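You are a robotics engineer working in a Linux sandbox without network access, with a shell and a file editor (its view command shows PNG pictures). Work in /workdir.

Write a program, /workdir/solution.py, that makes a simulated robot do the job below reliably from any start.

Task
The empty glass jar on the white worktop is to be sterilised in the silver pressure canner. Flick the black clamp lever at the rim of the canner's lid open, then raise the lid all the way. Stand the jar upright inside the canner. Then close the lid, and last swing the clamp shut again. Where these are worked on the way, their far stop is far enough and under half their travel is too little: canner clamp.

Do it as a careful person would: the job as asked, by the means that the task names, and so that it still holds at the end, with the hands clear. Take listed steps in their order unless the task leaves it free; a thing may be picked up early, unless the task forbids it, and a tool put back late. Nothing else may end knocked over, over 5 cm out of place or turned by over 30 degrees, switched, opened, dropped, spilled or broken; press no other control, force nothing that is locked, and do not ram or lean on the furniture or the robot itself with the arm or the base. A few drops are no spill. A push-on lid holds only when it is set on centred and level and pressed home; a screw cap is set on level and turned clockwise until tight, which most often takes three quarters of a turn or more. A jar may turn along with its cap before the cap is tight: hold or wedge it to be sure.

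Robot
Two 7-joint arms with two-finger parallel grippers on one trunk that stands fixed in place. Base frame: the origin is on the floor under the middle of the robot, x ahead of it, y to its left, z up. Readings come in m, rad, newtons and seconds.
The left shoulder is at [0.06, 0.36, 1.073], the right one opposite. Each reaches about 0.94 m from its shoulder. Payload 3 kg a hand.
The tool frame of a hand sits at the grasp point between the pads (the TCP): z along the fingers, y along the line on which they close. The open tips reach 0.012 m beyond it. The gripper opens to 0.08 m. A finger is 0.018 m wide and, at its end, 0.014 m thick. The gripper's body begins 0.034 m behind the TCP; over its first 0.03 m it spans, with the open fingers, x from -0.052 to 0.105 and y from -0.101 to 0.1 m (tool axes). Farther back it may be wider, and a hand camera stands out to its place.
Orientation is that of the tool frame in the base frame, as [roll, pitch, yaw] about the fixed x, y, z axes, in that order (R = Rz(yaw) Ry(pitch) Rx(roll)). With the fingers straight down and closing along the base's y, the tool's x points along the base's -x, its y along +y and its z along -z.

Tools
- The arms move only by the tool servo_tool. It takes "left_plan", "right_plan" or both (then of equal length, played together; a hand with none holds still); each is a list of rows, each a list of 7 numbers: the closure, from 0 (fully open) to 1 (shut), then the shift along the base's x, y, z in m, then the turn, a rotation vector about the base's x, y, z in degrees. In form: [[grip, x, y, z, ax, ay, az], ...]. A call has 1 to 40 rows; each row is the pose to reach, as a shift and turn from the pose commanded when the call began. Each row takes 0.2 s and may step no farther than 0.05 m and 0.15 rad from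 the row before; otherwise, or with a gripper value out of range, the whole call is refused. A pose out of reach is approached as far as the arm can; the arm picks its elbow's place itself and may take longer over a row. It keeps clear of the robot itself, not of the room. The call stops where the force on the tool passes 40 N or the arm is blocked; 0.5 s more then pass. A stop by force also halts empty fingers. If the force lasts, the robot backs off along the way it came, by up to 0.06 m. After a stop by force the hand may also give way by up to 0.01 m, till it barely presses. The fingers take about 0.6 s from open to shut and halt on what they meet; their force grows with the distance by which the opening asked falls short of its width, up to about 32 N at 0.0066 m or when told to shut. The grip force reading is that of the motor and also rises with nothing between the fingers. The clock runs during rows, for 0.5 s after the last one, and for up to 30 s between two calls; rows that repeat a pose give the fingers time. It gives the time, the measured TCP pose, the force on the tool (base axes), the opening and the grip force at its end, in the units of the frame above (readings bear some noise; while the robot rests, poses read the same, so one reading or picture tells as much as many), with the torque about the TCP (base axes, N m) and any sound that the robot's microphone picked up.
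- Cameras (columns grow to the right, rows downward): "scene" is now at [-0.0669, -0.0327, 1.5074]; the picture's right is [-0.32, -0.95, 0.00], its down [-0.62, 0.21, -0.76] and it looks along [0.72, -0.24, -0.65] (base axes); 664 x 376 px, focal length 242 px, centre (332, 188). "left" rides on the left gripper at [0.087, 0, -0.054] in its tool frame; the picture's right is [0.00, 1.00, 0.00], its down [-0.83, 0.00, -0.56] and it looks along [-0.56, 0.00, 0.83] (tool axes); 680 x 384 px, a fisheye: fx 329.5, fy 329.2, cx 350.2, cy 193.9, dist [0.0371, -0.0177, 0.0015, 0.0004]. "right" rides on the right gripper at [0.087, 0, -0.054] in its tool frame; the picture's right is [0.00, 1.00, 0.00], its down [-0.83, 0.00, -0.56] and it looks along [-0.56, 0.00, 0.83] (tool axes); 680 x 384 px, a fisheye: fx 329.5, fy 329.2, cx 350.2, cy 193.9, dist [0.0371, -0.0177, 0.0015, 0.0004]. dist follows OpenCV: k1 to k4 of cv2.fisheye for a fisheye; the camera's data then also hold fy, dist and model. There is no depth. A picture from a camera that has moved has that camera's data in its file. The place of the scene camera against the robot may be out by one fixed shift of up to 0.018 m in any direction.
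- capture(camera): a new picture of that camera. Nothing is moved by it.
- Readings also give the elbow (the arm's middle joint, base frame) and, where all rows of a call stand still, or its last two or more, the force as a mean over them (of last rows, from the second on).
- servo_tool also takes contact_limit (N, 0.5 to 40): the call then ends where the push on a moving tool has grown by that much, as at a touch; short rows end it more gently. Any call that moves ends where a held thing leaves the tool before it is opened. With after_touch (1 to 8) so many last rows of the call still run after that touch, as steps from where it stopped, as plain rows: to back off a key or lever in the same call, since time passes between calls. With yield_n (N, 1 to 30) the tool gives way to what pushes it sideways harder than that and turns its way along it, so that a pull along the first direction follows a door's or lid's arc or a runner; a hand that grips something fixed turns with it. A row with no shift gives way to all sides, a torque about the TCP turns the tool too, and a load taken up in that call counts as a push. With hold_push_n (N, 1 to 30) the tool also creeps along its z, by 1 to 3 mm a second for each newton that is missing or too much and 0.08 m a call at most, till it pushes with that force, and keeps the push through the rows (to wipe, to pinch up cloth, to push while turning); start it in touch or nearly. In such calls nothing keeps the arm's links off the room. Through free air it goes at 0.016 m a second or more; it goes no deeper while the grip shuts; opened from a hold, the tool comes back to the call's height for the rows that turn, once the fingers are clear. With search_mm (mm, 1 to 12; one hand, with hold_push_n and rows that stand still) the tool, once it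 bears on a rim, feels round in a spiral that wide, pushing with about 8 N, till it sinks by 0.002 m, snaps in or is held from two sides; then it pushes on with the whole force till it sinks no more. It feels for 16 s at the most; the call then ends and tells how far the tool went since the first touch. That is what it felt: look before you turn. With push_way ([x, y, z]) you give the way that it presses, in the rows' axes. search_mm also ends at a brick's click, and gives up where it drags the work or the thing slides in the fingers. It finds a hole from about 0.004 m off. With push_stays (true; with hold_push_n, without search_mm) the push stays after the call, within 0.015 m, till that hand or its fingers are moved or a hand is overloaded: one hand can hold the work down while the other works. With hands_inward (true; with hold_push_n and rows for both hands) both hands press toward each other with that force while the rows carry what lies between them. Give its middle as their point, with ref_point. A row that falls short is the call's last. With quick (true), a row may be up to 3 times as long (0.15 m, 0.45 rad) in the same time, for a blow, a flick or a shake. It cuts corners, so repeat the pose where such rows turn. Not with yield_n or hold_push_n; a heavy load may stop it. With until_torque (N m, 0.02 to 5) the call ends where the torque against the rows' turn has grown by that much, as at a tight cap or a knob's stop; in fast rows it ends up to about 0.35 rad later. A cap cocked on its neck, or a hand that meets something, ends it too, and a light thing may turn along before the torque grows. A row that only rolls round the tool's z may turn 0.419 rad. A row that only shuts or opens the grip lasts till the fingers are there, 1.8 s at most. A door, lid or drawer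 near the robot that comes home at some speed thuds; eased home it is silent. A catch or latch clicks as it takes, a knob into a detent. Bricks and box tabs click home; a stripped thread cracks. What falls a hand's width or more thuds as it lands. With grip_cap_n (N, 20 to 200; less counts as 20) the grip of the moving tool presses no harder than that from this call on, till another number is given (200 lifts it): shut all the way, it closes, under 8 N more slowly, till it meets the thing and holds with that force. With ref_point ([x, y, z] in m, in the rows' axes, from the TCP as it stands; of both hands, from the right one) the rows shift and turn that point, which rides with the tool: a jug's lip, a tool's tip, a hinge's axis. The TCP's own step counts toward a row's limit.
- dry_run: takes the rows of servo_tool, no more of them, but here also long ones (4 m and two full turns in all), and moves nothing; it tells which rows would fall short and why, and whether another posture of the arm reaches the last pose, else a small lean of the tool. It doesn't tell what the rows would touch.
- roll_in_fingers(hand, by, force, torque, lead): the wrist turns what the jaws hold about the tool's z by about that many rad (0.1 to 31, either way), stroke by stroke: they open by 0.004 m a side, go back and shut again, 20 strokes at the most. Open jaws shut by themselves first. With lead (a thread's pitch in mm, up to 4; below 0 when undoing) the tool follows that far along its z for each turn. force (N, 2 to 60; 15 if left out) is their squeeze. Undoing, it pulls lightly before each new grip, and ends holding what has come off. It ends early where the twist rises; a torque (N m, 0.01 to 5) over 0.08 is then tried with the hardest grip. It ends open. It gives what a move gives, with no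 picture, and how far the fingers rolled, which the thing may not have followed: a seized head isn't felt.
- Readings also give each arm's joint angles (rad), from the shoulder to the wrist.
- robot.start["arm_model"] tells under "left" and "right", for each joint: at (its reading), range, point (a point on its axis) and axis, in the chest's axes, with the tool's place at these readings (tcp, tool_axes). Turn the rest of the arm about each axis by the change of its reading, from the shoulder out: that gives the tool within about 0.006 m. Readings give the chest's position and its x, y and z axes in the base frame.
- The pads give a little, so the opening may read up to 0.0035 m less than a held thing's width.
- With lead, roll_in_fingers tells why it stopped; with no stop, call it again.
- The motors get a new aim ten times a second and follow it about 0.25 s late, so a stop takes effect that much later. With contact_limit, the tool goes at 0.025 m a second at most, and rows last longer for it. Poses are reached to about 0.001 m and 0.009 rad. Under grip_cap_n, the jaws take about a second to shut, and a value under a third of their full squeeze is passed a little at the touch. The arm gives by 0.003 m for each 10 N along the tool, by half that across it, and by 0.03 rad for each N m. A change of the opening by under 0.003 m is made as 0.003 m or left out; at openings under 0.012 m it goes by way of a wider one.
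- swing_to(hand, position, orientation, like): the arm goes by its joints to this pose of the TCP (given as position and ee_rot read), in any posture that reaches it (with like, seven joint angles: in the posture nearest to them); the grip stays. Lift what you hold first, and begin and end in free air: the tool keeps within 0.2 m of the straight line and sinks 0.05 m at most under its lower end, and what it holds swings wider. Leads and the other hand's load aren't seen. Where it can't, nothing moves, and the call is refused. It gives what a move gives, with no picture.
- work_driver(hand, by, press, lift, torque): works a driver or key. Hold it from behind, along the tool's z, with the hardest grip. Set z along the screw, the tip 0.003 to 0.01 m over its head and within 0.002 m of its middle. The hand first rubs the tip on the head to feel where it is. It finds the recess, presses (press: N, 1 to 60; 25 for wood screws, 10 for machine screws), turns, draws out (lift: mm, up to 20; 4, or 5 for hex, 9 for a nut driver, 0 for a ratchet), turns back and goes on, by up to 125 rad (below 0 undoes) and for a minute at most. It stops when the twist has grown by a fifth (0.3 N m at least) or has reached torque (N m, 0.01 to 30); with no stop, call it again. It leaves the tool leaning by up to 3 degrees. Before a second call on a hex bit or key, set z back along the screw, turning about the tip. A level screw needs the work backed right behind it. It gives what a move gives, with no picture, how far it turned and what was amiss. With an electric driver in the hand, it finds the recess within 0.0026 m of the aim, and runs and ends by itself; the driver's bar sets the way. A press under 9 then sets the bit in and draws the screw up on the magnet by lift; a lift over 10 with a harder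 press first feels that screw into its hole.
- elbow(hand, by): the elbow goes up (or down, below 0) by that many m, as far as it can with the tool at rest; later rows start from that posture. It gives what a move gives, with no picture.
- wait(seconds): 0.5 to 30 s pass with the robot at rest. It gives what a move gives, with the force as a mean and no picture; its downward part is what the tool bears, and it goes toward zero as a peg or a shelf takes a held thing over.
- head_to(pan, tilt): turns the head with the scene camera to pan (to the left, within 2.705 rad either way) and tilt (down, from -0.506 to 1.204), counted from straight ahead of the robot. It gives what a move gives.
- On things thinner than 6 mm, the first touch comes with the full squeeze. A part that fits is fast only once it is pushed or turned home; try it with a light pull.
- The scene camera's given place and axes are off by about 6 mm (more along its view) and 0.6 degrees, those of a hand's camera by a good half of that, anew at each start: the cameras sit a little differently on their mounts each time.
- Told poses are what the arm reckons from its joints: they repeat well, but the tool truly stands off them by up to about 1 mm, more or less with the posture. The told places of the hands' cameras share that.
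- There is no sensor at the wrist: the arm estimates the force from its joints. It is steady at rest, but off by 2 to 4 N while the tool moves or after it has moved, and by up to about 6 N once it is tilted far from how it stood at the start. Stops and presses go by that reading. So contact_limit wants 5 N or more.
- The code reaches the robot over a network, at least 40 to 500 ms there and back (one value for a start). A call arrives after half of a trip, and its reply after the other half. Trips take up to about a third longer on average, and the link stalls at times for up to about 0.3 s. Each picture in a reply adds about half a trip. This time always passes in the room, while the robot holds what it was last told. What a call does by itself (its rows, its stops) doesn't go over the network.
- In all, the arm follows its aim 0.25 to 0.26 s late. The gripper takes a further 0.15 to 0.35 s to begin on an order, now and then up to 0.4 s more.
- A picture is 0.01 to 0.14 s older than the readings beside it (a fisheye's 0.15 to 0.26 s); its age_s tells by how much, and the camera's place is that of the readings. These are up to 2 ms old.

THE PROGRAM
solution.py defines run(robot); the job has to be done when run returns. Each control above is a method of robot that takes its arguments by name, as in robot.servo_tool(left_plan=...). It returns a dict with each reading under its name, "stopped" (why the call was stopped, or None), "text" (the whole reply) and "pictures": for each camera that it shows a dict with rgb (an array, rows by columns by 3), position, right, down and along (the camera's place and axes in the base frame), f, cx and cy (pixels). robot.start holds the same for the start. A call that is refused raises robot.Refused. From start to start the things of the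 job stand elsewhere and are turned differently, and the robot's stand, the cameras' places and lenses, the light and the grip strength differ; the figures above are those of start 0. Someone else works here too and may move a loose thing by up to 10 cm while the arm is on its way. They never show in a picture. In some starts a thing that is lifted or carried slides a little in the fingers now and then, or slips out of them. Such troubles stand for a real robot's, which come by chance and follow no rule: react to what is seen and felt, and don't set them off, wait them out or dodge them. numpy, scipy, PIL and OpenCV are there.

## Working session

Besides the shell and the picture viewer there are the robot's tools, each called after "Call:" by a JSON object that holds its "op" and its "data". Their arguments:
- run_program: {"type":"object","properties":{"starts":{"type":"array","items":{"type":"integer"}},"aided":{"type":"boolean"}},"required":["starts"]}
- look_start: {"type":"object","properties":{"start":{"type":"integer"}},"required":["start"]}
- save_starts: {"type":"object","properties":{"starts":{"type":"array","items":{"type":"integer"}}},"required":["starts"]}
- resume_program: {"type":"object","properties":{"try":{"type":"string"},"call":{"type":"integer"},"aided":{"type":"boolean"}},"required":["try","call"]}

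Start 0 reads:
t: 0.0
left_position: [0.2938, 0.1628, 1.4728]
left_ee_rot: [-3.141, 0.0, -3.141]
left_contact_force: [0.0, 0.0, 0.0]
left_wrist_torque: [0.0, 0.0, 0.0]
left_opening: 0.0801
left_grip_force: 0.1
left_joint angles: [0.548, -0.421, 0.086, 1.391, 0.042, 2.171, 0.649]
left_elbow: [0.01, 0.382, 1.395]
right_position: [0.3109, -0.1269, 1.4654]
right_ee_rot: [-3.142, 0.0, -3.141]
right_contact_force: [0.0, 0.0, 0.0]
right_wrist_torque: [0.0, 0.0, 0.0]
right_opening: 0.0801
right_grip_force: 0.1
right_joint angles: [0.522, -0.344, 0.143, 1.349, 0.056, 2.133, 0.686]
right_elbow: [0.0282, -0.3649, 1.398]
chest position: [-0.0001, -0.0, 1.0729]
chest axes: [[1.0, 0.0, 0.0], [0.0, 1.0, 0.0], [0.0, 0.0, 1.0]]
head pan, tilt: [-0.326, 0.714]
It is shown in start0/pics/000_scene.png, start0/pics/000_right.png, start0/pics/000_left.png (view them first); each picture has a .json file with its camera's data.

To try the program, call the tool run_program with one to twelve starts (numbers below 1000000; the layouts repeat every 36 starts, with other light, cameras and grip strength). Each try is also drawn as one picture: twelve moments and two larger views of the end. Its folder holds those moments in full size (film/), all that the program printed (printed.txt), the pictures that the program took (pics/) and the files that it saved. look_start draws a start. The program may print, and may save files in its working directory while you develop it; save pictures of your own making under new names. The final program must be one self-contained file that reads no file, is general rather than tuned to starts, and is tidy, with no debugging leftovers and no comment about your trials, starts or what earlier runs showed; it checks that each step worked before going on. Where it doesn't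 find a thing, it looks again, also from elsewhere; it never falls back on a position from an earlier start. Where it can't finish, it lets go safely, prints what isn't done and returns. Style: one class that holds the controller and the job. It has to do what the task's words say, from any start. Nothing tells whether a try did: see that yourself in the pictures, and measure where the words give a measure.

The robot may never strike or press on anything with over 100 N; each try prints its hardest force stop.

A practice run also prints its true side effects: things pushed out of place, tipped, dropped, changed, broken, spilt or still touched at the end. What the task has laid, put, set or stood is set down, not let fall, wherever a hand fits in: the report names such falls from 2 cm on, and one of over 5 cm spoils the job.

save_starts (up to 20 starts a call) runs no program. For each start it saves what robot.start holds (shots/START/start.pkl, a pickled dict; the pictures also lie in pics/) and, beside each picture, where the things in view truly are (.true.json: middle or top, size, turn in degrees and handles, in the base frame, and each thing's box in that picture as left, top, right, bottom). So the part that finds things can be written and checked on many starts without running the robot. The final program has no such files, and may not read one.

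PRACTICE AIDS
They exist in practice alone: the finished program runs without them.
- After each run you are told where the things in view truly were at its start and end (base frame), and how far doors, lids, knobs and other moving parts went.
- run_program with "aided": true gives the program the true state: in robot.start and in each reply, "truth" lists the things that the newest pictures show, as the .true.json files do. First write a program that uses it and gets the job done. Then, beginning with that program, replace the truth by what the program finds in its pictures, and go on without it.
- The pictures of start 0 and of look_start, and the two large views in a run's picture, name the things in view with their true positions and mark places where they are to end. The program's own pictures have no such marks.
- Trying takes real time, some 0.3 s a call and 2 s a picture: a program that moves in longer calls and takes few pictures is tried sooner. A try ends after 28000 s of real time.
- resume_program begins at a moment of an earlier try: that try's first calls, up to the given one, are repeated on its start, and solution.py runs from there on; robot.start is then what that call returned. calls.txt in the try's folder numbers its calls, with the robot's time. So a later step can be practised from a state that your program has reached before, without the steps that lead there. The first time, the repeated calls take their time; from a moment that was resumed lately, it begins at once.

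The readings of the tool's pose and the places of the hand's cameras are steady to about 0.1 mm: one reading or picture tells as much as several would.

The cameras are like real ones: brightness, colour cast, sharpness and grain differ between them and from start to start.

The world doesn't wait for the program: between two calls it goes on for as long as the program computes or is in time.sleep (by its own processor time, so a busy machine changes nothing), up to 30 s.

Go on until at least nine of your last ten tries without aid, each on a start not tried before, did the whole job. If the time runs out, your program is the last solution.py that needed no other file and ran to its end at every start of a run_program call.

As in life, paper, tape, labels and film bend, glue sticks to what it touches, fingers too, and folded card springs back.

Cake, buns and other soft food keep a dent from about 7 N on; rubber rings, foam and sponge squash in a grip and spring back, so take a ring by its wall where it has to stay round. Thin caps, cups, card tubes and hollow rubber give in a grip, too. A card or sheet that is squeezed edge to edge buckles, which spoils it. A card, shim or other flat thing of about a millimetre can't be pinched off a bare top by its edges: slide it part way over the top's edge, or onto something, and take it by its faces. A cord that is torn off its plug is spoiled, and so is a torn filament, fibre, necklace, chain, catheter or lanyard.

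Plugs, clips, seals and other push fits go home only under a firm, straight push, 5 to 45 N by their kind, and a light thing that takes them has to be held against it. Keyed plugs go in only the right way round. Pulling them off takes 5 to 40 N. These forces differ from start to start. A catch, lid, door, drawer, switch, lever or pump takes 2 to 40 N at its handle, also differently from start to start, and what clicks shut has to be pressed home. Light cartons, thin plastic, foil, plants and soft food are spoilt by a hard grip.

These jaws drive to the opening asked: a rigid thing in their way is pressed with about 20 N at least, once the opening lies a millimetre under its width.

```bash
cd /workdir; ls -laR . | head -50; cat start0/pics/*.json; python3 -c "import cv2,scipy,numpy;print(cv2.__version__,scipy.__version__,numpy.__version__)"; nproc; free -g
```

```text
.:
total 16
drwxr-xr-x  4 agent agent 4096 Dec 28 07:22 .
drwxr-xr-x 22 root  root  4096 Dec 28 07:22 ..
drwxr-xr-x  2 agent agent 4096 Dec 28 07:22 pics
drwxr-xr-x  3 agent agent 4096 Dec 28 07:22 start0

./pics:
total 8
drwxr-xr-x 2 agent agent 4096 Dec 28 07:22 .
drwxr-xr-x 4 agent agent 4096 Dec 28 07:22 ..

./start0:
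total 12
drwxr-xr-x 3 agent agent 4096 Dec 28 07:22 .
drwxr-xr-x 4 agent agent 4096 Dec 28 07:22 ..
drwxr-xr-x 2 agent agent 4096 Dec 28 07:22 pics

./start0/pics:
total 1068
drwxr-xr-x 2 agent agent   4096 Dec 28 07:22 .
drwxr-xr-x 3 agent agent   4096 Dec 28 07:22 ..
-rw-r--r-- 1 agent agent    272 Jan  1  1970 000_left.json
-rw-r--r-- 1 agent agent 318206 Jan  1  1970 000_left.png
-rw-r--r-- 1 agent agent    272 Jan  1  1970 000_right.json
-rw-r--r-- 1 agent agent 352094 Jan  1  1970 000_right.png
-rw-r--r-- 1 agent agent    199 Jan  1  1970 000_scene.json
-rw-r--r-- 1 agent agent 400727 Jan  1  1970 000_scene.png
{"position": [0.2066, 0.1623, 1.5256], "right": [0.0012, 1.0, 0.0002], "down": [0.8267, -0.0011, 0.5626], "along": [0.5626, -0.0005, -0.8267], "f": 329.5, "cx": 350.2, "cy": 193.9, "fy": 329.2, "dist": [0.0371, -0.0177, 0.0015, 0.0004], "model": "fisheye", "age_s": 0.203}{"position": [0.2239, -0.1265, 1.5176], "right": [0.0001, 1.0, -0.001], "down": [0.8267, 0.0005, 0.5626], "along": [0.5626, -0.0009, -0.8267], "f": 329.5, "cx": 350.2, "cy": 193.9, "fy": 329.2, "dist": [0.0371, -0.0177, 0.0015, 0.0004], "model": "fisheye", "age_s": 0.215}{"position": [-0.0669, -0.0327, 1.5074], "right": [-0.3202, -0.9474, 0.0], "down": [-0.6202, 0.2096, -0.756], "along": [0.7162, -0.242, -0.6546], "f": 242.3, "cx": 332.0, "cy": 188.0, "age_s": 0.039}4.12.0 1.16.1 2.3.5
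2
               total        used        free      shared  buff/cache   available
Mem:               3           0           3           0           0           3
Swap:              0           0           0
```

View /workdir/start0/pics/000_scene.png

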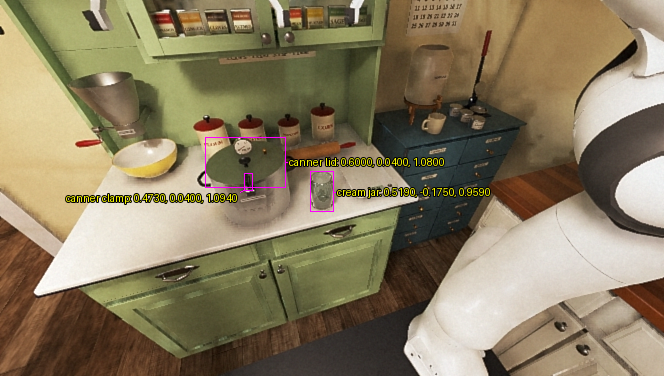

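View /workdir/start0/pics/000_right.png

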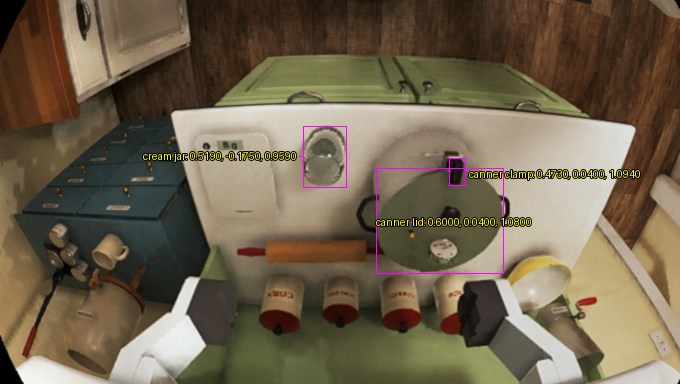

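View /workdir/start0/pics/000_left.png

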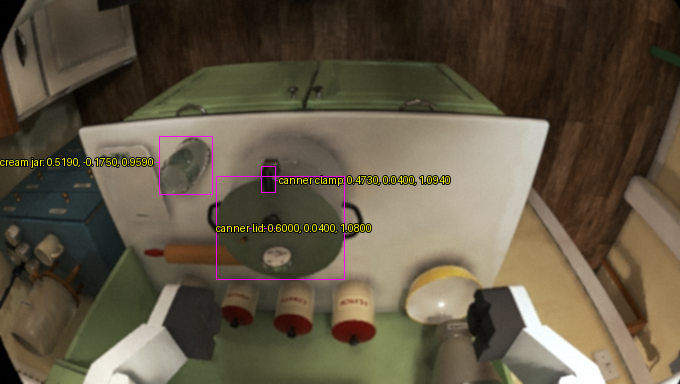

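Call:
{"op": "save_starts", "data": {"starts": [0,1,2,3,4,5,6,7,8,9,10,11,12,13,14,15,16,17,18,19]}}

```text
shots/0: start.pkl, pics/000_scene.true.json, pics/000_right.true.json, pics/000_left.true.json
shots/1: start.pkl, pics/000_scene.true.json, pics/000_right.true.json, pics/000_left.true.json
shots/2: start.pkl, pics/000_scene.true.json, pics/000_right.true.json, pics/000_left.true.json
shots/3: start.pkl, pics/000_scene.true.json, pics/000_right.true.json, pics/000_left.true.json
shots/4: start.pkl, pics/000_scene.true.json, pics/000_right.true.json, pics/000_left.true.json
shots/5: start.pkl, pics/000_scene.true.json, pics/000_right.true.json, pics/000_left.true.json
shots/6: start.pkl, pics/000_scene.true.json, pics/000_right.true.json, pics/000_left.true.json
shots/7: start.pkl, pics/000_scene.true.json, pics/000_right.true.json, pics/000_left.true.json
shots/8: start.pkl, pics/000_scene.true.json, pics/000_right.true.json, pics/000_left.true.json
shots/9: start.pkl, pics/000_scene.true.json, pics/000_right.true.json, pics/000_left.true.json
shots/10: start.pkl, pics/000_scene.true.json, pics/000_right.true.json, pics/000_left.true.json
shots/11: start.pkl, pics/000_scene.true.json, pics/000_right.true.json, pics/000_left.true.json
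shots/12: start.pkl, pics/000_scene.true.json, pics/000_right.true.json, pics/000_left.true.json
shots/13: start.pkl, pics/000_scene.true.json, pics/000_right.true.json, pics/000_left.true.json
shots/14: start.pkl, pics/000_scene.true.json, pics/000_right.true.json, pics/000_left.true.json
shots/15: start.pkl, pics/000_scene.true.json, pics/000_right.true.json, pics/000_left.true.json
shots/16: start.pkl, pics/000_scene.true.json, pics/000_right.true.json, pics/000_left.true.json
shots/17: start.pkl, pics/000_scene.true.json, pics/000_right.true.json, pics/000_left.true.json
shots/18: start.pkl, pics/000_scene.true.json, pics/000_right.true.json, pics/000_left.true.json
shots/19: start.pkl, pics/000_scene.true.json, pics/000_right.true.json, pics/000_left.true.json
```

Call:
{"op": "look_start", "data": {"start": 1}}

```text
t: 0.0
left_position: [0.4172, 0.3914, 1.45]
left_ee_rot: [3.141, 0.0, -3.142]
left_contact_force: [0.0, 0.0, 0.0]
left_wrist_torque: [0.0, 0.0, 0.0]
left_opening: 0.08
left_grip_force: 0.0
left_joint angles: [0.082, -0.335, -0.112, 1.396, -0.042, 2.079, -0.044]
left_elbow: [0.034, 0.3707, 1.3981]
right_position: [0.4091, -0.0374, 1.385]
right_ee_rot: [-3.142, 0.0, 3.142]
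right_contact_force: [0.0, 0.0, 0.0]
right_wrist_torque: [0.0, 0.0, 0.0]
right_opening: 0.08
right_grip_force: 0.1
right_joint angles: [0.649, -0.112, 0.086, 1.372, 0.01, 1.881, 0.738]
right_elbow: [0.0929, -0.326, 1.396]
chest position: [-0.0001, 0.0001, 1.0729]
chest axes: [[1.0, 0.0, 0.0], [0.0, 1.0, 0.0], [0.0, 0.0, 1.0]]
head pan, tilt: [-0.007, 0.543]
pictures: runs/002_start1/pics/000_scene.png, runs/002_start1/pics/000_right.png, runs/002_start1/pics/000_left.png
```

Call:
{"op": "save_starts", "data": {"starts": [20,21,22,23,24,25,26,27,28,29,30,31,32,33,34,35]}}

```text
shots/20: start.pkl, pics/000_scene.true.json, pics/000_right.true.json, pics/000_left.true.json
shots/21: start.pkl, pics/000_scene.true.json, pics/000_right.true.json, pics/000_left.true.json
shots/22: start.pkl, pics/000_scene.true.json, pics/000_right.true.json, pics/000_left.true.json
shots/23: start.pkl, pics/000_scene.true.json, pics/000_right.true.json, pics/000_left.true.json
shots/24: start.pkl, pics/000_scene.true.json, pics/000_right.true.json, pics/000_left.true.json
shots/25: start.pkl, pics/000_scene.true.json, pics/000_right.true.json, pics/000_left.true.json
shots/26: start.pkl, pics/000_scene.true.json, pics/000_right.true.json, pics/000_left.true.json
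shots/27: start.pkl, pics/000_scene.true.json, pics/000_right.true.json, pics/000_left.true.json
shots/28: start.pkl, pics/000_scene.true.json, pics/000_right.true.json, pics/000_left.true.json
shots/29: start.pkl, pics/000_scene.true.json, pics/000_right.true.json, pics/000_left.true.json
shots/30: start.pkl, pics/000_scene.true.json, pics/000_right.true.json, pics/000_left.true.json
shots/31: start.pkl, pics/000_scene.true.json, pics/000_right.true.json, pics/000_left.true.json
shots/32: start.pkl, pics/000_scene.true.json, pics/000_right.true.json, pics/000_left.true.json
shots/33: start.pkl, pics/000_scene.true.json, pics/000_right.true.json, pics/000_left.true.json
shots/34: start.pkl, pics/000_scene.true.json, pics/000_right.true.json, pics/000_left.true.json
shots/35: start.pkl, pics/000_scene.true.json, pics/000_right.true.json, pics/000_left.true.json
```

```bash
cd /workdir; ls shots/0 shots/0/pics; cat shots/0/pics/*.true.json; python3 -c "
import pickle
d=pickle.load(open('shots/0/start.pkl','rb'))
for k,v in d.items():
    if k=='pictures':
        for c,p in v.items(): print(c,{a:(b if a!='rgb' else b.shape) for a,b in p.items()})
    else: print(k,':',v)
"
```

```text
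shots/0:
pics
start.pkl

shots/0/pics:
000_left.json
000_left.png
000_left.true.json
000_right.json
000_right.png
000_right.true.json
000_scene.json
000_scene.png
000_scene.true.json
{"time_s": 0.0, "things": [{"name": "canner clamp", "centre": [0.473, 0.04, 1.094], "handles": [[0.469, 0.04, 1.103]], "moves": "turns", "axis": [0.0, 0.0, 1.0], "pivot": [0.469, 0.04, 1.079], "now": 0.0, "shut_open": [0.0, 90.0], "box": [261, 166, 275, 192]}, {"name": "canner lid", "centre": [0.6, 0.04, 1.08], "handles": [[0.55, 0.04, 1.11]], "moves": "turns", "axis": [0.0, 1.0, 0.0], "pivot": [0.725, 0.04, 1.075], "now": -0.0, "shut_open": [0.0, 100.0], "box": [216, 176, 344, 279]}, {"name": "cream jar", "centre": [0.519, -0.175, 0.959], "size": [0.078, 0.075, 0.118], "yaw": -78.0, "tilt": 0, "foot_top_z": [0.9, 1.018], "box": [159, 136, 212, 194]}]}{"time_s": 0.0, "things": [{"name": "canner clamp", "centre": [0.473, 0.04, 1.094], "handles": [[0.469, 0.04, 1.103]], "moves": "turns", "axis": [0.0, 0.0, 1.0], "pivot": [0.469, 0.04, 1.079], "now": 0.0, "shut_open": [0.0, 90.0], "box": [449, 158, 465, 185]}, {"name": "canner lid", "centre": [0.6, 0.04, 1.08], "handles": [[0.55, 0.04, 1.11]], "moves": "turns", "axis": [0.0, 1.0, 0.0], "pivot": [0.725, 0.04, 1.075], "now": -0.0, "shut_open": [0.0, 100.0], "box": [376, 168, 503, 273]}, {"name": "cream jar", "centre": [0.519, -0.175, 0.959], "size": [0.078, 0.075, 0.118], "yaw": -78.0, "tilt": 0, "foot_top_z": [0.9, 1.018], "box": [303, 126, 346, 187]}]}{"time_s": 0.0, "things": [{"name": "canner clamp", "centre": [0.473, 0.04, 1.094], "handles": [[0.469, 0.04, 1.103]], "moves": "turns", "axis": [0.0, 0.0, 1.0], "pivot": [0.469, 0.04, 1.079], "now": 0.0, "shut_open": [0.0, 90.0], "box": [244, 173, 252, 190]}, {"name": "canner lid", "centre": [0.6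, 0.04, 1.08], "handles": [[0.55, 0.04, 1.11]], "moves": "turns", "axis": [0.0, 1.0, 0.0], "pivot": [0.725, 0.04, 1.075], "now": -0.0, "shut_open": [0.0, 100.0], "box": [205, 137, 285, 187]}, {"name": "cream jar", "centre": [0.519, -0.175, 0.959], "size": [0.078, 0.075, 0.118], "yaw": -78.0, "tilt": 0, "foot_top_z": [0.9, 1.018], "box": [310, 171, 333, 211]}]}stopped : None
text : t: 0.0
left_position: [0.2938, 0.1628, 1.4728]
left_ee_rot: [-3.141, 0.0, -3.141]
left_contact_force: [0.0, 0.0, 0.0]
left_wrist_torque: [0.0, 0.0, 0.0]
left_opening: 0.0801
left_grip_force: 0.1
left_joint angles: [0.548, -0.421, 0.086, 1.391, 0.042, 2.171, 0.649]
left_elbow: [0.01, 0.382, 1.395]
right_position: [0.3109, -0.1269, 1.4654]
right_ee_rot: [-3.142, 0.0, -3.141]
right_contact_force: [0.0, 0.0, 0.0]
right_wrist_torque: [0.0, 0.0, 0.0]
right_opening: 0.0801
right_grip_force: 0.1
right_joint angles: [0.522, -0.344, 0.143, 1.349, 0.056, 2.133, 0.686]
right_elbow: [0.0282, -0.3649, 1.398]
chest position: [-0.0001, -0.0, 1.0729]
chest axes: [[1.0, 0.0, 0.0], [0.0, 1.0, 0.0], [0.0, 0.0, 1.0]]
head pan, tilt: [-0.326, 0.714]
t : 0.0
left_position : [0.2938, 0.1628, 1.4728]
left_ee_rot : [-3.141, 0.0, -3.141]
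left_contact_force : [0.0, 0.0, 0.0]
left_wrist_torque : [0.0, 0.0, 0.0]
left_opening : 0.0801
left_grip_force : 0.1
left_joint angles : [0.548, -0.421, 0.086, 1.391, 0.042, 2.171, 0.649]
left_elbow : [0.01, 0.382, 1.395]
right_position : [0.3109, -0.1269, 1.4654]
right_ee_rot : [-3.142, 0.0, -3.141]
right_contact_force : [0.0, 0.0, 0.0]
right_wrist_torque : [0.0, 0.0, 0.0]
right_opening : 0.0801
right_grip_force : 0.1
right_joint angles : [0.522, -0.344, 0.143, 1.349, 0.056, 2.133, 0.686]
right_elbow : [0.0282, -0.3649, 1.398]
chest position : [-0.0001, -0.0, 1.0729]
chest axes : [[1.0, 0.0, 0.0], [0.0, 1.0, 0.0], [0.0, 0.0, 1.0]]
head pan, tilt : [-0.326, 0.714]
scene {'position': array([-0.0669, -0.0327,  1.5074]), 'right': array([-0.3202, -0.9474,  0.    ]), 'down': array([-0.6202,  0.2096, -0.756 ]), 'along': array([ 0.7162, -0.242 , -0.6546]), 'f': 242.3, 'cx': 332.0, 'cy': 188.0, 'age_s': 0.039, 'rgb': (376, 664, 3)}
right {'position': array([ 0.2239, -0.1265,  1.5176]), 'right': array([ 1.e-04,  1.e+00, -1.e-03]), 'down': array([8.267e-01, 5.000e-04, 5.626e-01]), 'along': array([ 0.5626, -0.0009, -0.8267]), 'f': 329.5, 'cx': 350.2, 'cy': 193.9, 'fy': 329.2, 'dist': array([ 0.0371, -0.0177,  0.0015,  0.0004]), 'model': 'fisheye', 'age_s': 0.215, 'rgb': (384, 680, 3)}
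left {'position': array([0.2066, 0.1623, 1.5256]), 'right': array([1.2e-03, 1.0e+00, 2.0e-04]), 'down': array([ 0.8267, -0.0011,  0.5626]), 'along': array([ 5.626e-01, -5.000e-04, -8.267e-01]), 'f': 329.5, 'cx': 350.2, 'cy': 193.9, 'fy': 329.2, 'dist': array([ 0.0371, -0.0177,  0.0015,  0.0004]), 'model': 'fisheye', 'age_s': 0.203, 'rgb': (384, 680, 3)}
arm_model : {'left': {'at': [0.54734, -0.42097, 0.08517, 1.39015, 0.04189, 2.17067, 0.64856], 'range': [[-2.86234, 2.86234], [-1.72788, 1.72788], [-2.86234, 2.86234], [0.10472, 3.03687], [-2.86234, 2.86234], [-0.57596, 3.12414], [-3.64774, 2.07694]], 'point': [[0.06, 0.36, 0.0], [0.06, 0.36, 0.0], [-0.0503, 0.4272, 0.2884], [0.0102, 0.3822, 0.322], [0.2235, 0.2159, 0.6068], [0.2235, 0.2159, 0.6068], [0.2937, 0.1628, 0.4998]], 'axis': [[0.0, 0.0, -1.0], [0.5204, 0.8539, 0.0], [0.3489, -0.2126, -0.9127], [0.5848, 0.8104, 0.0348], [-0.6577, 0.4989, -0.5644], [0.6042, 0.7968, 0.0002], [0.0, -0.0003, 1.0]], 'slides': [False, False, False, False, False, False, False], 'tcp': [0.2937, 0.1628, 0.3998], 'tool_axes': [[-1.0, 0.0003, 0.0], [0.0003, 1.0, 0.0003], [0.0, 0.0003, -1.0]]}, 'right': {'at': [0.52203, -0.34453, 0.14312, 1.34966, 0.05655, 2.13262, 0.68609], 'range': [[-2.86234, 2.86234], [-1.72788, 1.72788], [-2.86234, 2.86234], [0.10472, 3.03687], [-2.86234, 2.86234], [-0.57596, 3.12414], [-3.64774, 2.07694]], 'point': [[0.06, -0.36, 0.0], [0.06, -0.36, 0.0], [-0.0325, -0.4132, 0.2974], [0.0283, -0.3647, 0.325], [0.2426, -0.1827, 0.5992], [0.2426, -0.1827, 0.5992], [0.3107, -0.127, 0.4922]], 'axis': [[0.0, 0.0, 1.0], [-0.4987, 0.8668, 0.0], [-0.2927, -0.1684, 0.9413], [-0.6099, 0.791, -0.0481], [0.6543, 0.5369, 0.5325], [-0.6342, 0.7732, -0.0003], [0.0, -0.0005, -1.0]], 'slides': [False, False, False, False, False, False, False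], 'tcp': [0.3107, -0.127, 0.3922], 'tool_axes': [[-1.0, -0.0008, 0.0], [-0.0008, 1.0, -0.0005], [0.0, -0.0005, -1.0]]}}
```

```bash
cd /workdir; cat > tab.py <<'E'
import json,pickle,numpy as np
for s in range(36):
    th={}
    for c in ['scene','left','right']:
        for t in json.load(open(f'shots/{s}/pics/000_{c}.true.json'))['things']: th[t['name']]=t
    d=pickle.load(open(f'shots/{s}/start.pkl','rb'))
    c=th.get('canner clamp',{});l=th.get('canner lid',{});j=th.get('cream jar',{})
    print(s,'clampP',c.get('pivot'),'h',c.get('handles'),c.get('axis'),c.get('now'),c.get('shut_open'),'| lid',l.get('centre'),l.get('handles'),l.get('pivot'),l.get('axis'),l.get('shut_open'),'| jar',j.get('centre'),j.get('size'), [k for k in th if k not in('canner clamp','canner lid','cream jar')])
print()
for s in range(36):
    d=pickle.load(open(f'shots/{s}/start.pkl','rb'))
    print(s,d['left_position'],d['right_position'],d['head pan, tilt'],d['chest position'],d['scene']['position'],d['scene']['f'],d['left']['f'],d['right']['f'],d['left']['cx'],d['left']['cy'], d['right_ee_rot'])
E
python3 tab.py
python3 -c "
from PIL import Image
for k in range(3):
    W=Image.new('RGB',(664*3,376*4))
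    for i in range(12):
        W.paste(Image.open(f'shots/{k*12+i}/pics/000_scene.png'),(664*(i%3),376*(i//3)))
    W.save(f'pics/scene_m{k}.png')
"
```

```text
0 clampP [0.469, 0.04, 1.079] h [[0.469, 0.04, 1.103]] [0.0, 0.0, 1.0] 0.0 [0.0, 90.0] | lid [0.6, 0.04, 1.08] [[0.55, 0.04, 1.11]] [0.725, 0.04, 1.075] [0.0, 1.0, 0.0] [0.0, 100.0] | jar [0.519, -0.175, 0.959] [0.078, 0.075, 0.118] []
1 clampP [0.419, 0.257, 1.079] h [[0.419, 0.257, 1.103]] [0.0, 0.0, 1.0] 0.0 [0.0, 90.0] | lid [0.55, 0.257, 1.08] [[0.5, 0.257, 1.11]] [0.675, 0.257, 1.075] [0.0, 1.0, 0.0] [0.0, 100.0] | jar [0.464, -0.218, 0.959] [0.078, 0.075, 0.118] ['canner vent', 'nutmeg tin', 'allspice tin', 'baking dresser left door', 'ginger tin', 'cinnamon tin', 'flour cupboard door']
2 clampP [0.469, 0.058, 1.079] h [[0.469, 0.058, 1.103]] [0.0, 0.0, 1.0] 0.0 [0.0, 90.0] | lid [0.6, 0.058, 1.08] [[0.55, 0.058, 1.11]] [0.725, 0.058, 1.075] [0.0, 1.0, 0.0] [0.0, 100.0] | jar [0.618, -0.178, 0.959] [0.078, 0.075, 0.118] ['mustard tin', 'baking dresser right door', 'canner vent', 'paprika tin', 'thyme tin', 'allspice tin']
3 clampP [0.424, 0.1, 1.079] h [[0.424, 0.1, 1.103]] [0.0, 0.0, 1.0] 0.0 [0.0, 90.0] | lid [0.555, 0.1, 1.08] [[0.505, 0.1, 1.11]] [0.68, 0.1, 1.075] [0.0, 1.0, 0.0] [0.0, 100.0] | jar [0.477, -0.153, 0.959] [0.078, 0.075, 0.118] ['canner vent', 'nutmeg tin', 'baking dresser right door', 'cloves tin']
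4 clampP [0.368, 0.15, 1.079] h [[0.368, 0.15, 1.103]] [0.0, 0.0, 1.0] 0.0 [0.0, 90.0] | lid [0.499, 0.15, 1.08] [[0.449, 0.15, 1.11]] [0.624, 0.15, 1.075] [0.0, 1.0, 0.0] [0.0, 100.0] | jar [0.563, -0.179, 0.959] [0.078, 0.075, 0.118] ['canner vent', 'baking dresser left door']
5 clampP [0.469, 0.055, 1.079] h [[0.469, 0.055, 1.103]] [0.0, 0.0, 1.0] 0.0 [0.0, 90.0] | lid [0.6, 0.055, 1.08] [[0.55, 0.055, 1.11]] [0.725, 0.055, 1.075] [0.0, 1.0, 0.0] [0.0, 100.0] | jar [0.547, -0.215, 0.959] [0.078, 0.075, 0.118] ['canner vent', 'allspice tin', 'baking dresser right door', 'nutmeg tin']
6 clampP [0.519, 0.0, 1.079] h [[0.519, 0.0, 1.103]] [0.0, 0.0, 1.0] 0.0 [0.0, 90.0] | lid [0.65, 0.0, 1.08] [[0.6, 0.0, 1.11]] [0.775, 0.0, 1.075] [0.0, 1.0, 0.0] [0.0, 100.0] | jar [0.592, -0.216, 0.959] [0.078, 0.075, 0.118] []
7 clampP [0.469, 0.066, 1.079] h [[0.469, 0.066, 1.103]] [0.0, 0.0, 1.0] 0.0 [0.0, 90.0] | lid [0.6, 0.066, 1.08] [[0.55, 0.066, 1.11]] [0.725, 0.066, 1.075] [0.0, 1.0, 0.0] [0.0, 100.0] | jar [0.683, -0.217, 0.959] [0.078, 0.075, 0.118] ['canner vent', 'cinnamon tin', 'ginger tin', 'baking dresser left door', 'cloves tin']
8 clampP [0.469, -0.026, 1.079] h [[0.469, -0.026, 1.103]] [0.0, 0.0, 1.0] 0.0 [0.0, 90.0] | lid [0.6, -0.026, 1.08] [[0.55, -0.026, 1.11]] [0.725, -0.026, 1.075] [0.0, 1.0, 0.0] [0.0, 100.0] | jar [0.58, -0.277, 0.959] [0.078, 0.075, 0.118] ['canner vent', 'paprika tin', 'allspice tin', 'baking dresser right door', 'mustard tin', 'nutmeg tin']
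9 clampP [0.469, 0.262, 1.079] h [[0.469, 0.262, 1.103]] [0.0, 0.0, 1.0] 0.0 [0.0, 90.0] | lid [0.6, 0.262, 1.08] [[0.55, 0.262, 1.11]] [0.725, 0.262, 1.075] [0.0, 1.0, 0.0] [0.0, 100.0] | jar [0.495, -0.128, 0.959] [0.078, 0.075, 0.118] []
10 clampP [0.55, 0.1, 1.079] h [[0.55, 0.1, 1.103]] [0.0, 0.0, 1.0] 0.0 [0.0, 90.0] | lid [0.681, 0.1, 1.08] [[0.631, 0.1, 1.11]] [0.806, 0.1, 1.075] [0.0, 1.0, 0.0] [0.0, 100.0] | jar [0.594, -0.157, 0.959] [0.078, 0.075, 0.118] ['canner vent']
11 clampP [0.469, 0.299, 1.079] h [[0.469, 0.299, 1.103]] [0.0, 0.0, 1.0] 0.0 [0.0, 90.0] | lid [0.6, 0.299, 1.08] [[0.55, 0.299, 1.11]] [0.725, 0.299, 1.075] [0.0, 1.0, 0.0] [0.0, 100.0] | jar [0.562, -0.075, 0.959] [0.078, 0.075, 0.118] ['canner vent']
12 clampP [0.519, 0.111, 1.079] h [[0.519, 0.111, 1.103]] [0.0, 0.0, 1.0] 0.0 [0.0, 90.0] | lid [0.65, 0.111, 1.08] [[0.6, 0.111, 1.11]] [0.775, 0.111, 1.075] [0.0, 1.0, 0.0] [0.0, 100.0] | jar [0.58, -0.113, 0.959] [0.078, 0.075, 0.118] ['canner vent']
13 clampP [0.52, 0.05, 1.079] h [[0.52, 0.05, 1.103]] [0.0, 0.0, 1.0] 0.0 [0.0, 90.0] | lid [0.651, 0.05, 1.08] [[0.601, 0.05, 1.11]] [0.776, 0.05, 1.075] [0.0, 1.0, 0.0] [0.0, 100.0] | jar [0.694, -0.203, 0.959] [0.078, 0.075, 0.118] ['canner vent', 'cinnamon tin', 'ginger tin']
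14 clampP [0.469, 0.232, 1.079] h [[0.469, 0.232, 1.103]] [0.0, 0.0, 1.0] 0.0 [0.0, 90.0] | lid [0.6, 0.232, 1.08] [[0.55, 0.232, 1.11]] [0.725, 0.232, 1.075] [0.0, 1.0, 0.0] [0.0, 100.0] | jar [0.64, -0.051, 0.959] [0.078, 0.075, 0.118] []
15 clampP [0.419, 0.049, 1.079] h [[0.419, 0.049, 1.103]] [0.0, 0.0, 1.0] 0.0 [0.0, 90.0] | lid [0.55, 0.049, 1.08] [[0.5, 0.049, 1.11]] [0.675, 0.049, 1.075] [0.0, 1.0, 0.0] [0.0, 100.0] | jar [0.504, -0.178, 0.959] [0.078, 0.075, 0.118] ['canner vent', 'baking dresser right door', 'baking dresser left door']
16 clampP [0.504, 0.1, 1.079] h [[0.504, 0.1, 1.103]] [0.0, 0.0, 1.0] 0.0 [0.0, 90.0] | lid [0.635, 0.1, 1.08] [[0.585, 0.1, 1.11]] [0.76, 0.1, 1.075] [0.0, 1.0, 0.0] [0.0, 100.0] | jar [0.606, -0.161, 0.959] [0.078, 0.075, 0.118] []
17 clampP [0.469, 0.196, 1.079] h [[0.469, 0.196, 1.103]] [0.0, 0.0, 1.0] 0.0 [0.0, 90.0] | lid [0.6, 0.196, 1.08] [[0.55, 0.196, 1.11]] [0.725, 0.196, 1.075] [0.0, 1.0, 0.0] [0.0, 100.0] | jar [0.692, -0.071, 0.959] [0.078, 0.075, 0.118] ['canner vent']
18 clampP [0.469, 0.056, 1.079] h [[0.469, 0.056, 1.103]] [0.0, 0.0, 1.0] 0.0 [0.0, 90.0] | lid [0.6, 0.056, 1.08] [[0.55, 0.056, 1.11]] [0.725, 0.056, 1.075] [0.0, 1.0, 0.0] [0.0, 100.0] | jar [0.597, -0.178, 0.959] [0.078, 0.075, 0.118] ['canner vent', 'ginger tin', 'baking dresser left door', 'cinnamon tin', 'cloves tin', 'nutmeg tin']
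19 clampP [0.419, 0.271, 1.079] h [[0.419, 0.271, 1.103]] [0.0, 0.0, 1.0] 0.0 [0.0, 90.0] | lid [0.55, 0.271, 1.08] [[0.5, 0.271, 1.11]] [0.675, 0.271, 1.075] [0.0, 1.0, 0.0] [0.0, 100.0] | jar [0.554, -0.17, 0.959] [0.078, 0.075, 0.118] ['canner vent']
20 clampP [0.419, 0.326, 1.079] h [[0.419, 0.326, 1.103]] [0.0, 0.0, 1.0] 0.0 [0.0, 90.0] | lid [0.55, 0.326, 1.08] [[0.5, 0.326, 1.11]] [0.675, 0.326, 1.075] [0.0, 1.0, 0.0] [0.0, 100.0] | jar [0.5, -0.117, 0.959] [0.078, 0.075, 0.118] ['canner vent', 'ginger tin', 'baking dresser left door', 'mustard tin']
21 clampP [0.419, -0.013, 1.079] h [[0.419, -0.013, 1.103]] [0.0, 0.0, 1.0] 0.0 [0.0, 90.0] | lid [0.55, -0.013, 1.08] [[0.5, -0.013, 1.11]] [0.675, -0.013, 1.075] [0.0, 1.0, 0.0] [0.0, 100.0] | jar [0.516, -0.237, 0.959] [0.078, 0.075, 0.118] ['canner vent', 'cinnamon tin', 'nutmeg tin', 'ginger tin', 'cloves tin', 'baking dresser right door', 'sage tin', 'baking dresser left door', 'pressure canner']
22 clampP [0.419, -0.053, 1.079] h [[0.419, -0.053, 1.103]] [0.0, 0.0, 1.0] 0.0 [0.0, 90.0] | lid [0.55, -0.053, 1.08] [[0.5, -0.053, 1.11]] [0.675, -0.053, 1.075] [0.0, 1.0, 0.0] [0.0, 100.0] | jar [0.526, -0.266, 0.959] [0.078, 0.075, 0.118] ['baking dresser right door', 'cinnamon tin', 'baking dresser left door', 'ginger tin', 'canner vent', 'paprika tin', 'mustard tin', 'sage tin', 'cloves tin', 'allspice tin']
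23 clampP [0.469, 0.048, 1.079] h [[0.469, 0.048, 1.103]] [0.0, 0.0, 1.0] 0.0 [0.0, 90.0] | lid [0.6, 0.048, 1.08] [[0.55, 0.048, 1.11]] [0.725, 0.048, 1.075] [0.0, 1.0, 0.0] [0.0, 100.0] | jar [0.585, -0.162, 0.959] [0.078, 0.075, 0.118] []
24 clampP [0.469, 0.134, 1.079] h [[0.469, 0.134, 1.103]] [0.0, 0.0, 1.0] 0.0 [0.0, 90.0] | lid [0.6, 0.134, 1.08] [[0.55, 0.134, 1.11]] [0.725, 0.134, 1.075] [0.0, 1.0, 0.0] [0.0, 100.0] | jar [0.526, -0.126, 0.959] [0.078, 0.075, 0.118] ['canner vent', 'nutmeg tin', 'cloves tin', 'baking dresser left door']
25 clampP [0.519, 0.214, 1.079] h [[0.519, 0.214, 1.103]] [0.0, 0.0, 1.0] 0.0 [0.0, 90.0] | lid [0.65, 0.214, 1.08] [[0.6, 0.214, 1.11]] [0.775, 0.214, 1.075] [0.0, 1.0, 0.0] [0.0, 100.0] | jar [0.757, -0.155, 0.959] [0.078, 0.075, 0.118] []
26 clampP [0.469, 0.282, 1.079] h [[0.469, 0.282, 1.103]] [0.0, 0.0, 1.0] 0.0 [0.0, 90.0] | lid [0.6, 0.282, 1.08] [[0.55, 0.282, 1.11]] [0.725, 0.282, 1.075] [0.0, 1.0, 0.0] [0.0, 100.0] | jar [0.6, -0.158, 0.959] [0.078, 0.075, 0.118] ['canner vent', 'cinnamon tin']
27 clampP [0.469, 0.11, 1.079] h [[0.469, 0.11, 1.103]] [0.0, 0.0, 1.0] 0.0 [0.0, 90.0] | lid [0.6, 0.11, 1.08] [[0.55, 0.11, 1.11]] [0.725, 0.11, 1.075] [0.0, 1.0, 0.0] [0.0, 100.0] | jar [0.616, -0.156, 0.959] [0.078, 0.075, 0.118] []
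28 clampP [0.469, 0.229, 1.079] h [[0.469, 0.229, 1.103]] [0.0, 0.0, 1.0] 0.0 [0.0, 90.0] | lid [0.6, 0.229, 1.08] [[0.55, 0.229, 1.11]] [0.725, 0.229, 1.075] [0.0, 1.0, 0.0] [0.0, 100.0] | jar [0.696, -0.023, 0.959] [0.078, 0.075, 0.118] ['canner vent']
29 clampP [0.419, 0.204, 1.079] h [[0.419, 0.204, 1.103]] [0.0, 0.0, 1.0] 0.0 [0.0, 90.0] | lid [0.55, 0.204, 1.08] [[0.5, 0.204, 1.11]] [0.675, 0.204, 1.075] [0.0, 1.0, 0.0] [0.0, 100.0] | jar [0.479, -0.147, 0.959] [0.078, 0.075, 0.118] ['canner vent', 'cinnamon tin', 'baking dresser left door', 'ginger tin']
30 clampP [0.419, 0.087, 1.079] h [[0.419, 0.087, 1.103]] [0.0, 0.0, 1.0] 0.0 [0.0, 90.0] | lid [0.55, 0.087, 1.08] [[0.5, 0.087, 1.11]] [0.675, 0.087, 1.075] [0.0, 1.0, 0.0] [0.0, 100.0] | jar [0.42, -0.126, 0.959] [0.078, 0.075, 0.118] ['baking dresser left door']
31 clampP [0.519, 0.121, 1.079] h [[0.519, 0.121, 1.103]] [0.0, 0.0, 1.0] 0.0 [0.0, 90.0] | lid [0.65, 0.121, 1.08] [[0.6, 0.121, 1.11]] [0.775, 0.121, 1.075] [0.0, 1.0, 0.0] [0.0, 100.0] | jar [0.6, -0.194, 0.959] [0.078, 0.075, 0.118] ['canner vent']
32 clampP [0.419, 0.273, 1.079] h [[0.419, 0.273, 1.103]] [0.0, 0.0, 1.0] 0.0 [0.0, 90.0] | lid [0.55, 0.273, 1.08] [[0.5, 0.273, 1.11]] [0.675, 0.273, 1.075] [0.0, 1.0, 0.0] [0.0, 100.0] | jar [0.658, -0.131, 0.959] [0.078, 0.075, 0.118] ['canner vent']
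33 clampP [0.419, 0.039, 1.079] h [[0.419, 0.039, 1.103]] [0.0, 0.0, 1.0] 0.0 [0.0, 90.0] | lid [0.55, 0.039, 1.08] [[0.5, 0.039, 1.11]] [0.675, 0.039, 1.075] [0.0, 1.0, 0.0] [0.0, 100.0] | jar [0.621, -0.191, 0.959] [0.078, 0.075, 0.118] ['canner vent', 'paprika tin', 'cloves tin', 'allspice tin', 'mustard tin', 'baking dresser right door', 'nutmeg tin', 'sage tin', 'baking dresser left door', 'pressure canner', 'thyme tin']
34 clampP [0.519, 0.097, 1.079] h [[0.519, 0.097, 1.103]] [0.0, 0.0, 1.0] 0.0 [0.0, 90.0] | lid [0.65, 0.097, 1.08] [[0.6, 0.097, 1.11]] [0.775, 0.097, 1.075] [0.0, 1.0, 0.0] [0.0, 100.0] | jar [0.568, -0.128, 0.959] [0.078, 0.075, 0.118] []
35 clampP [0.469, 0.094, 1.079] h [[0.469, 0.094, 1.103]] [0.0, 0.0, 1.0] 0.0 [0.0, 90.0] | lid [0.6, 0.094, 1.08] [[0.55, 0.094, 1.11]] [0.725, 0.094, 1.075] [0.0, 1.0, 0.0] [0.0, 100.0] | jar [0.691, -0.174, 0.959] [0.078, 0.075, 0.118] ['canner vent', 'cinnamon tin']
Traceback (most recent call last):
  File "/workdir/tab.py", line 12, in <module>
    print(s,d['left_position'],d['right_position'],d['head pan, tilt'],d['chest position'],d['scene']['position'],d['scene']['f'],d['left']['f'],d['right']['f'],d['left']['cx'],d['left']['cy'], d['right_ee_rot'])
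                                                                                           ~^^^^^^^^^
KeyError: 'scene'
```

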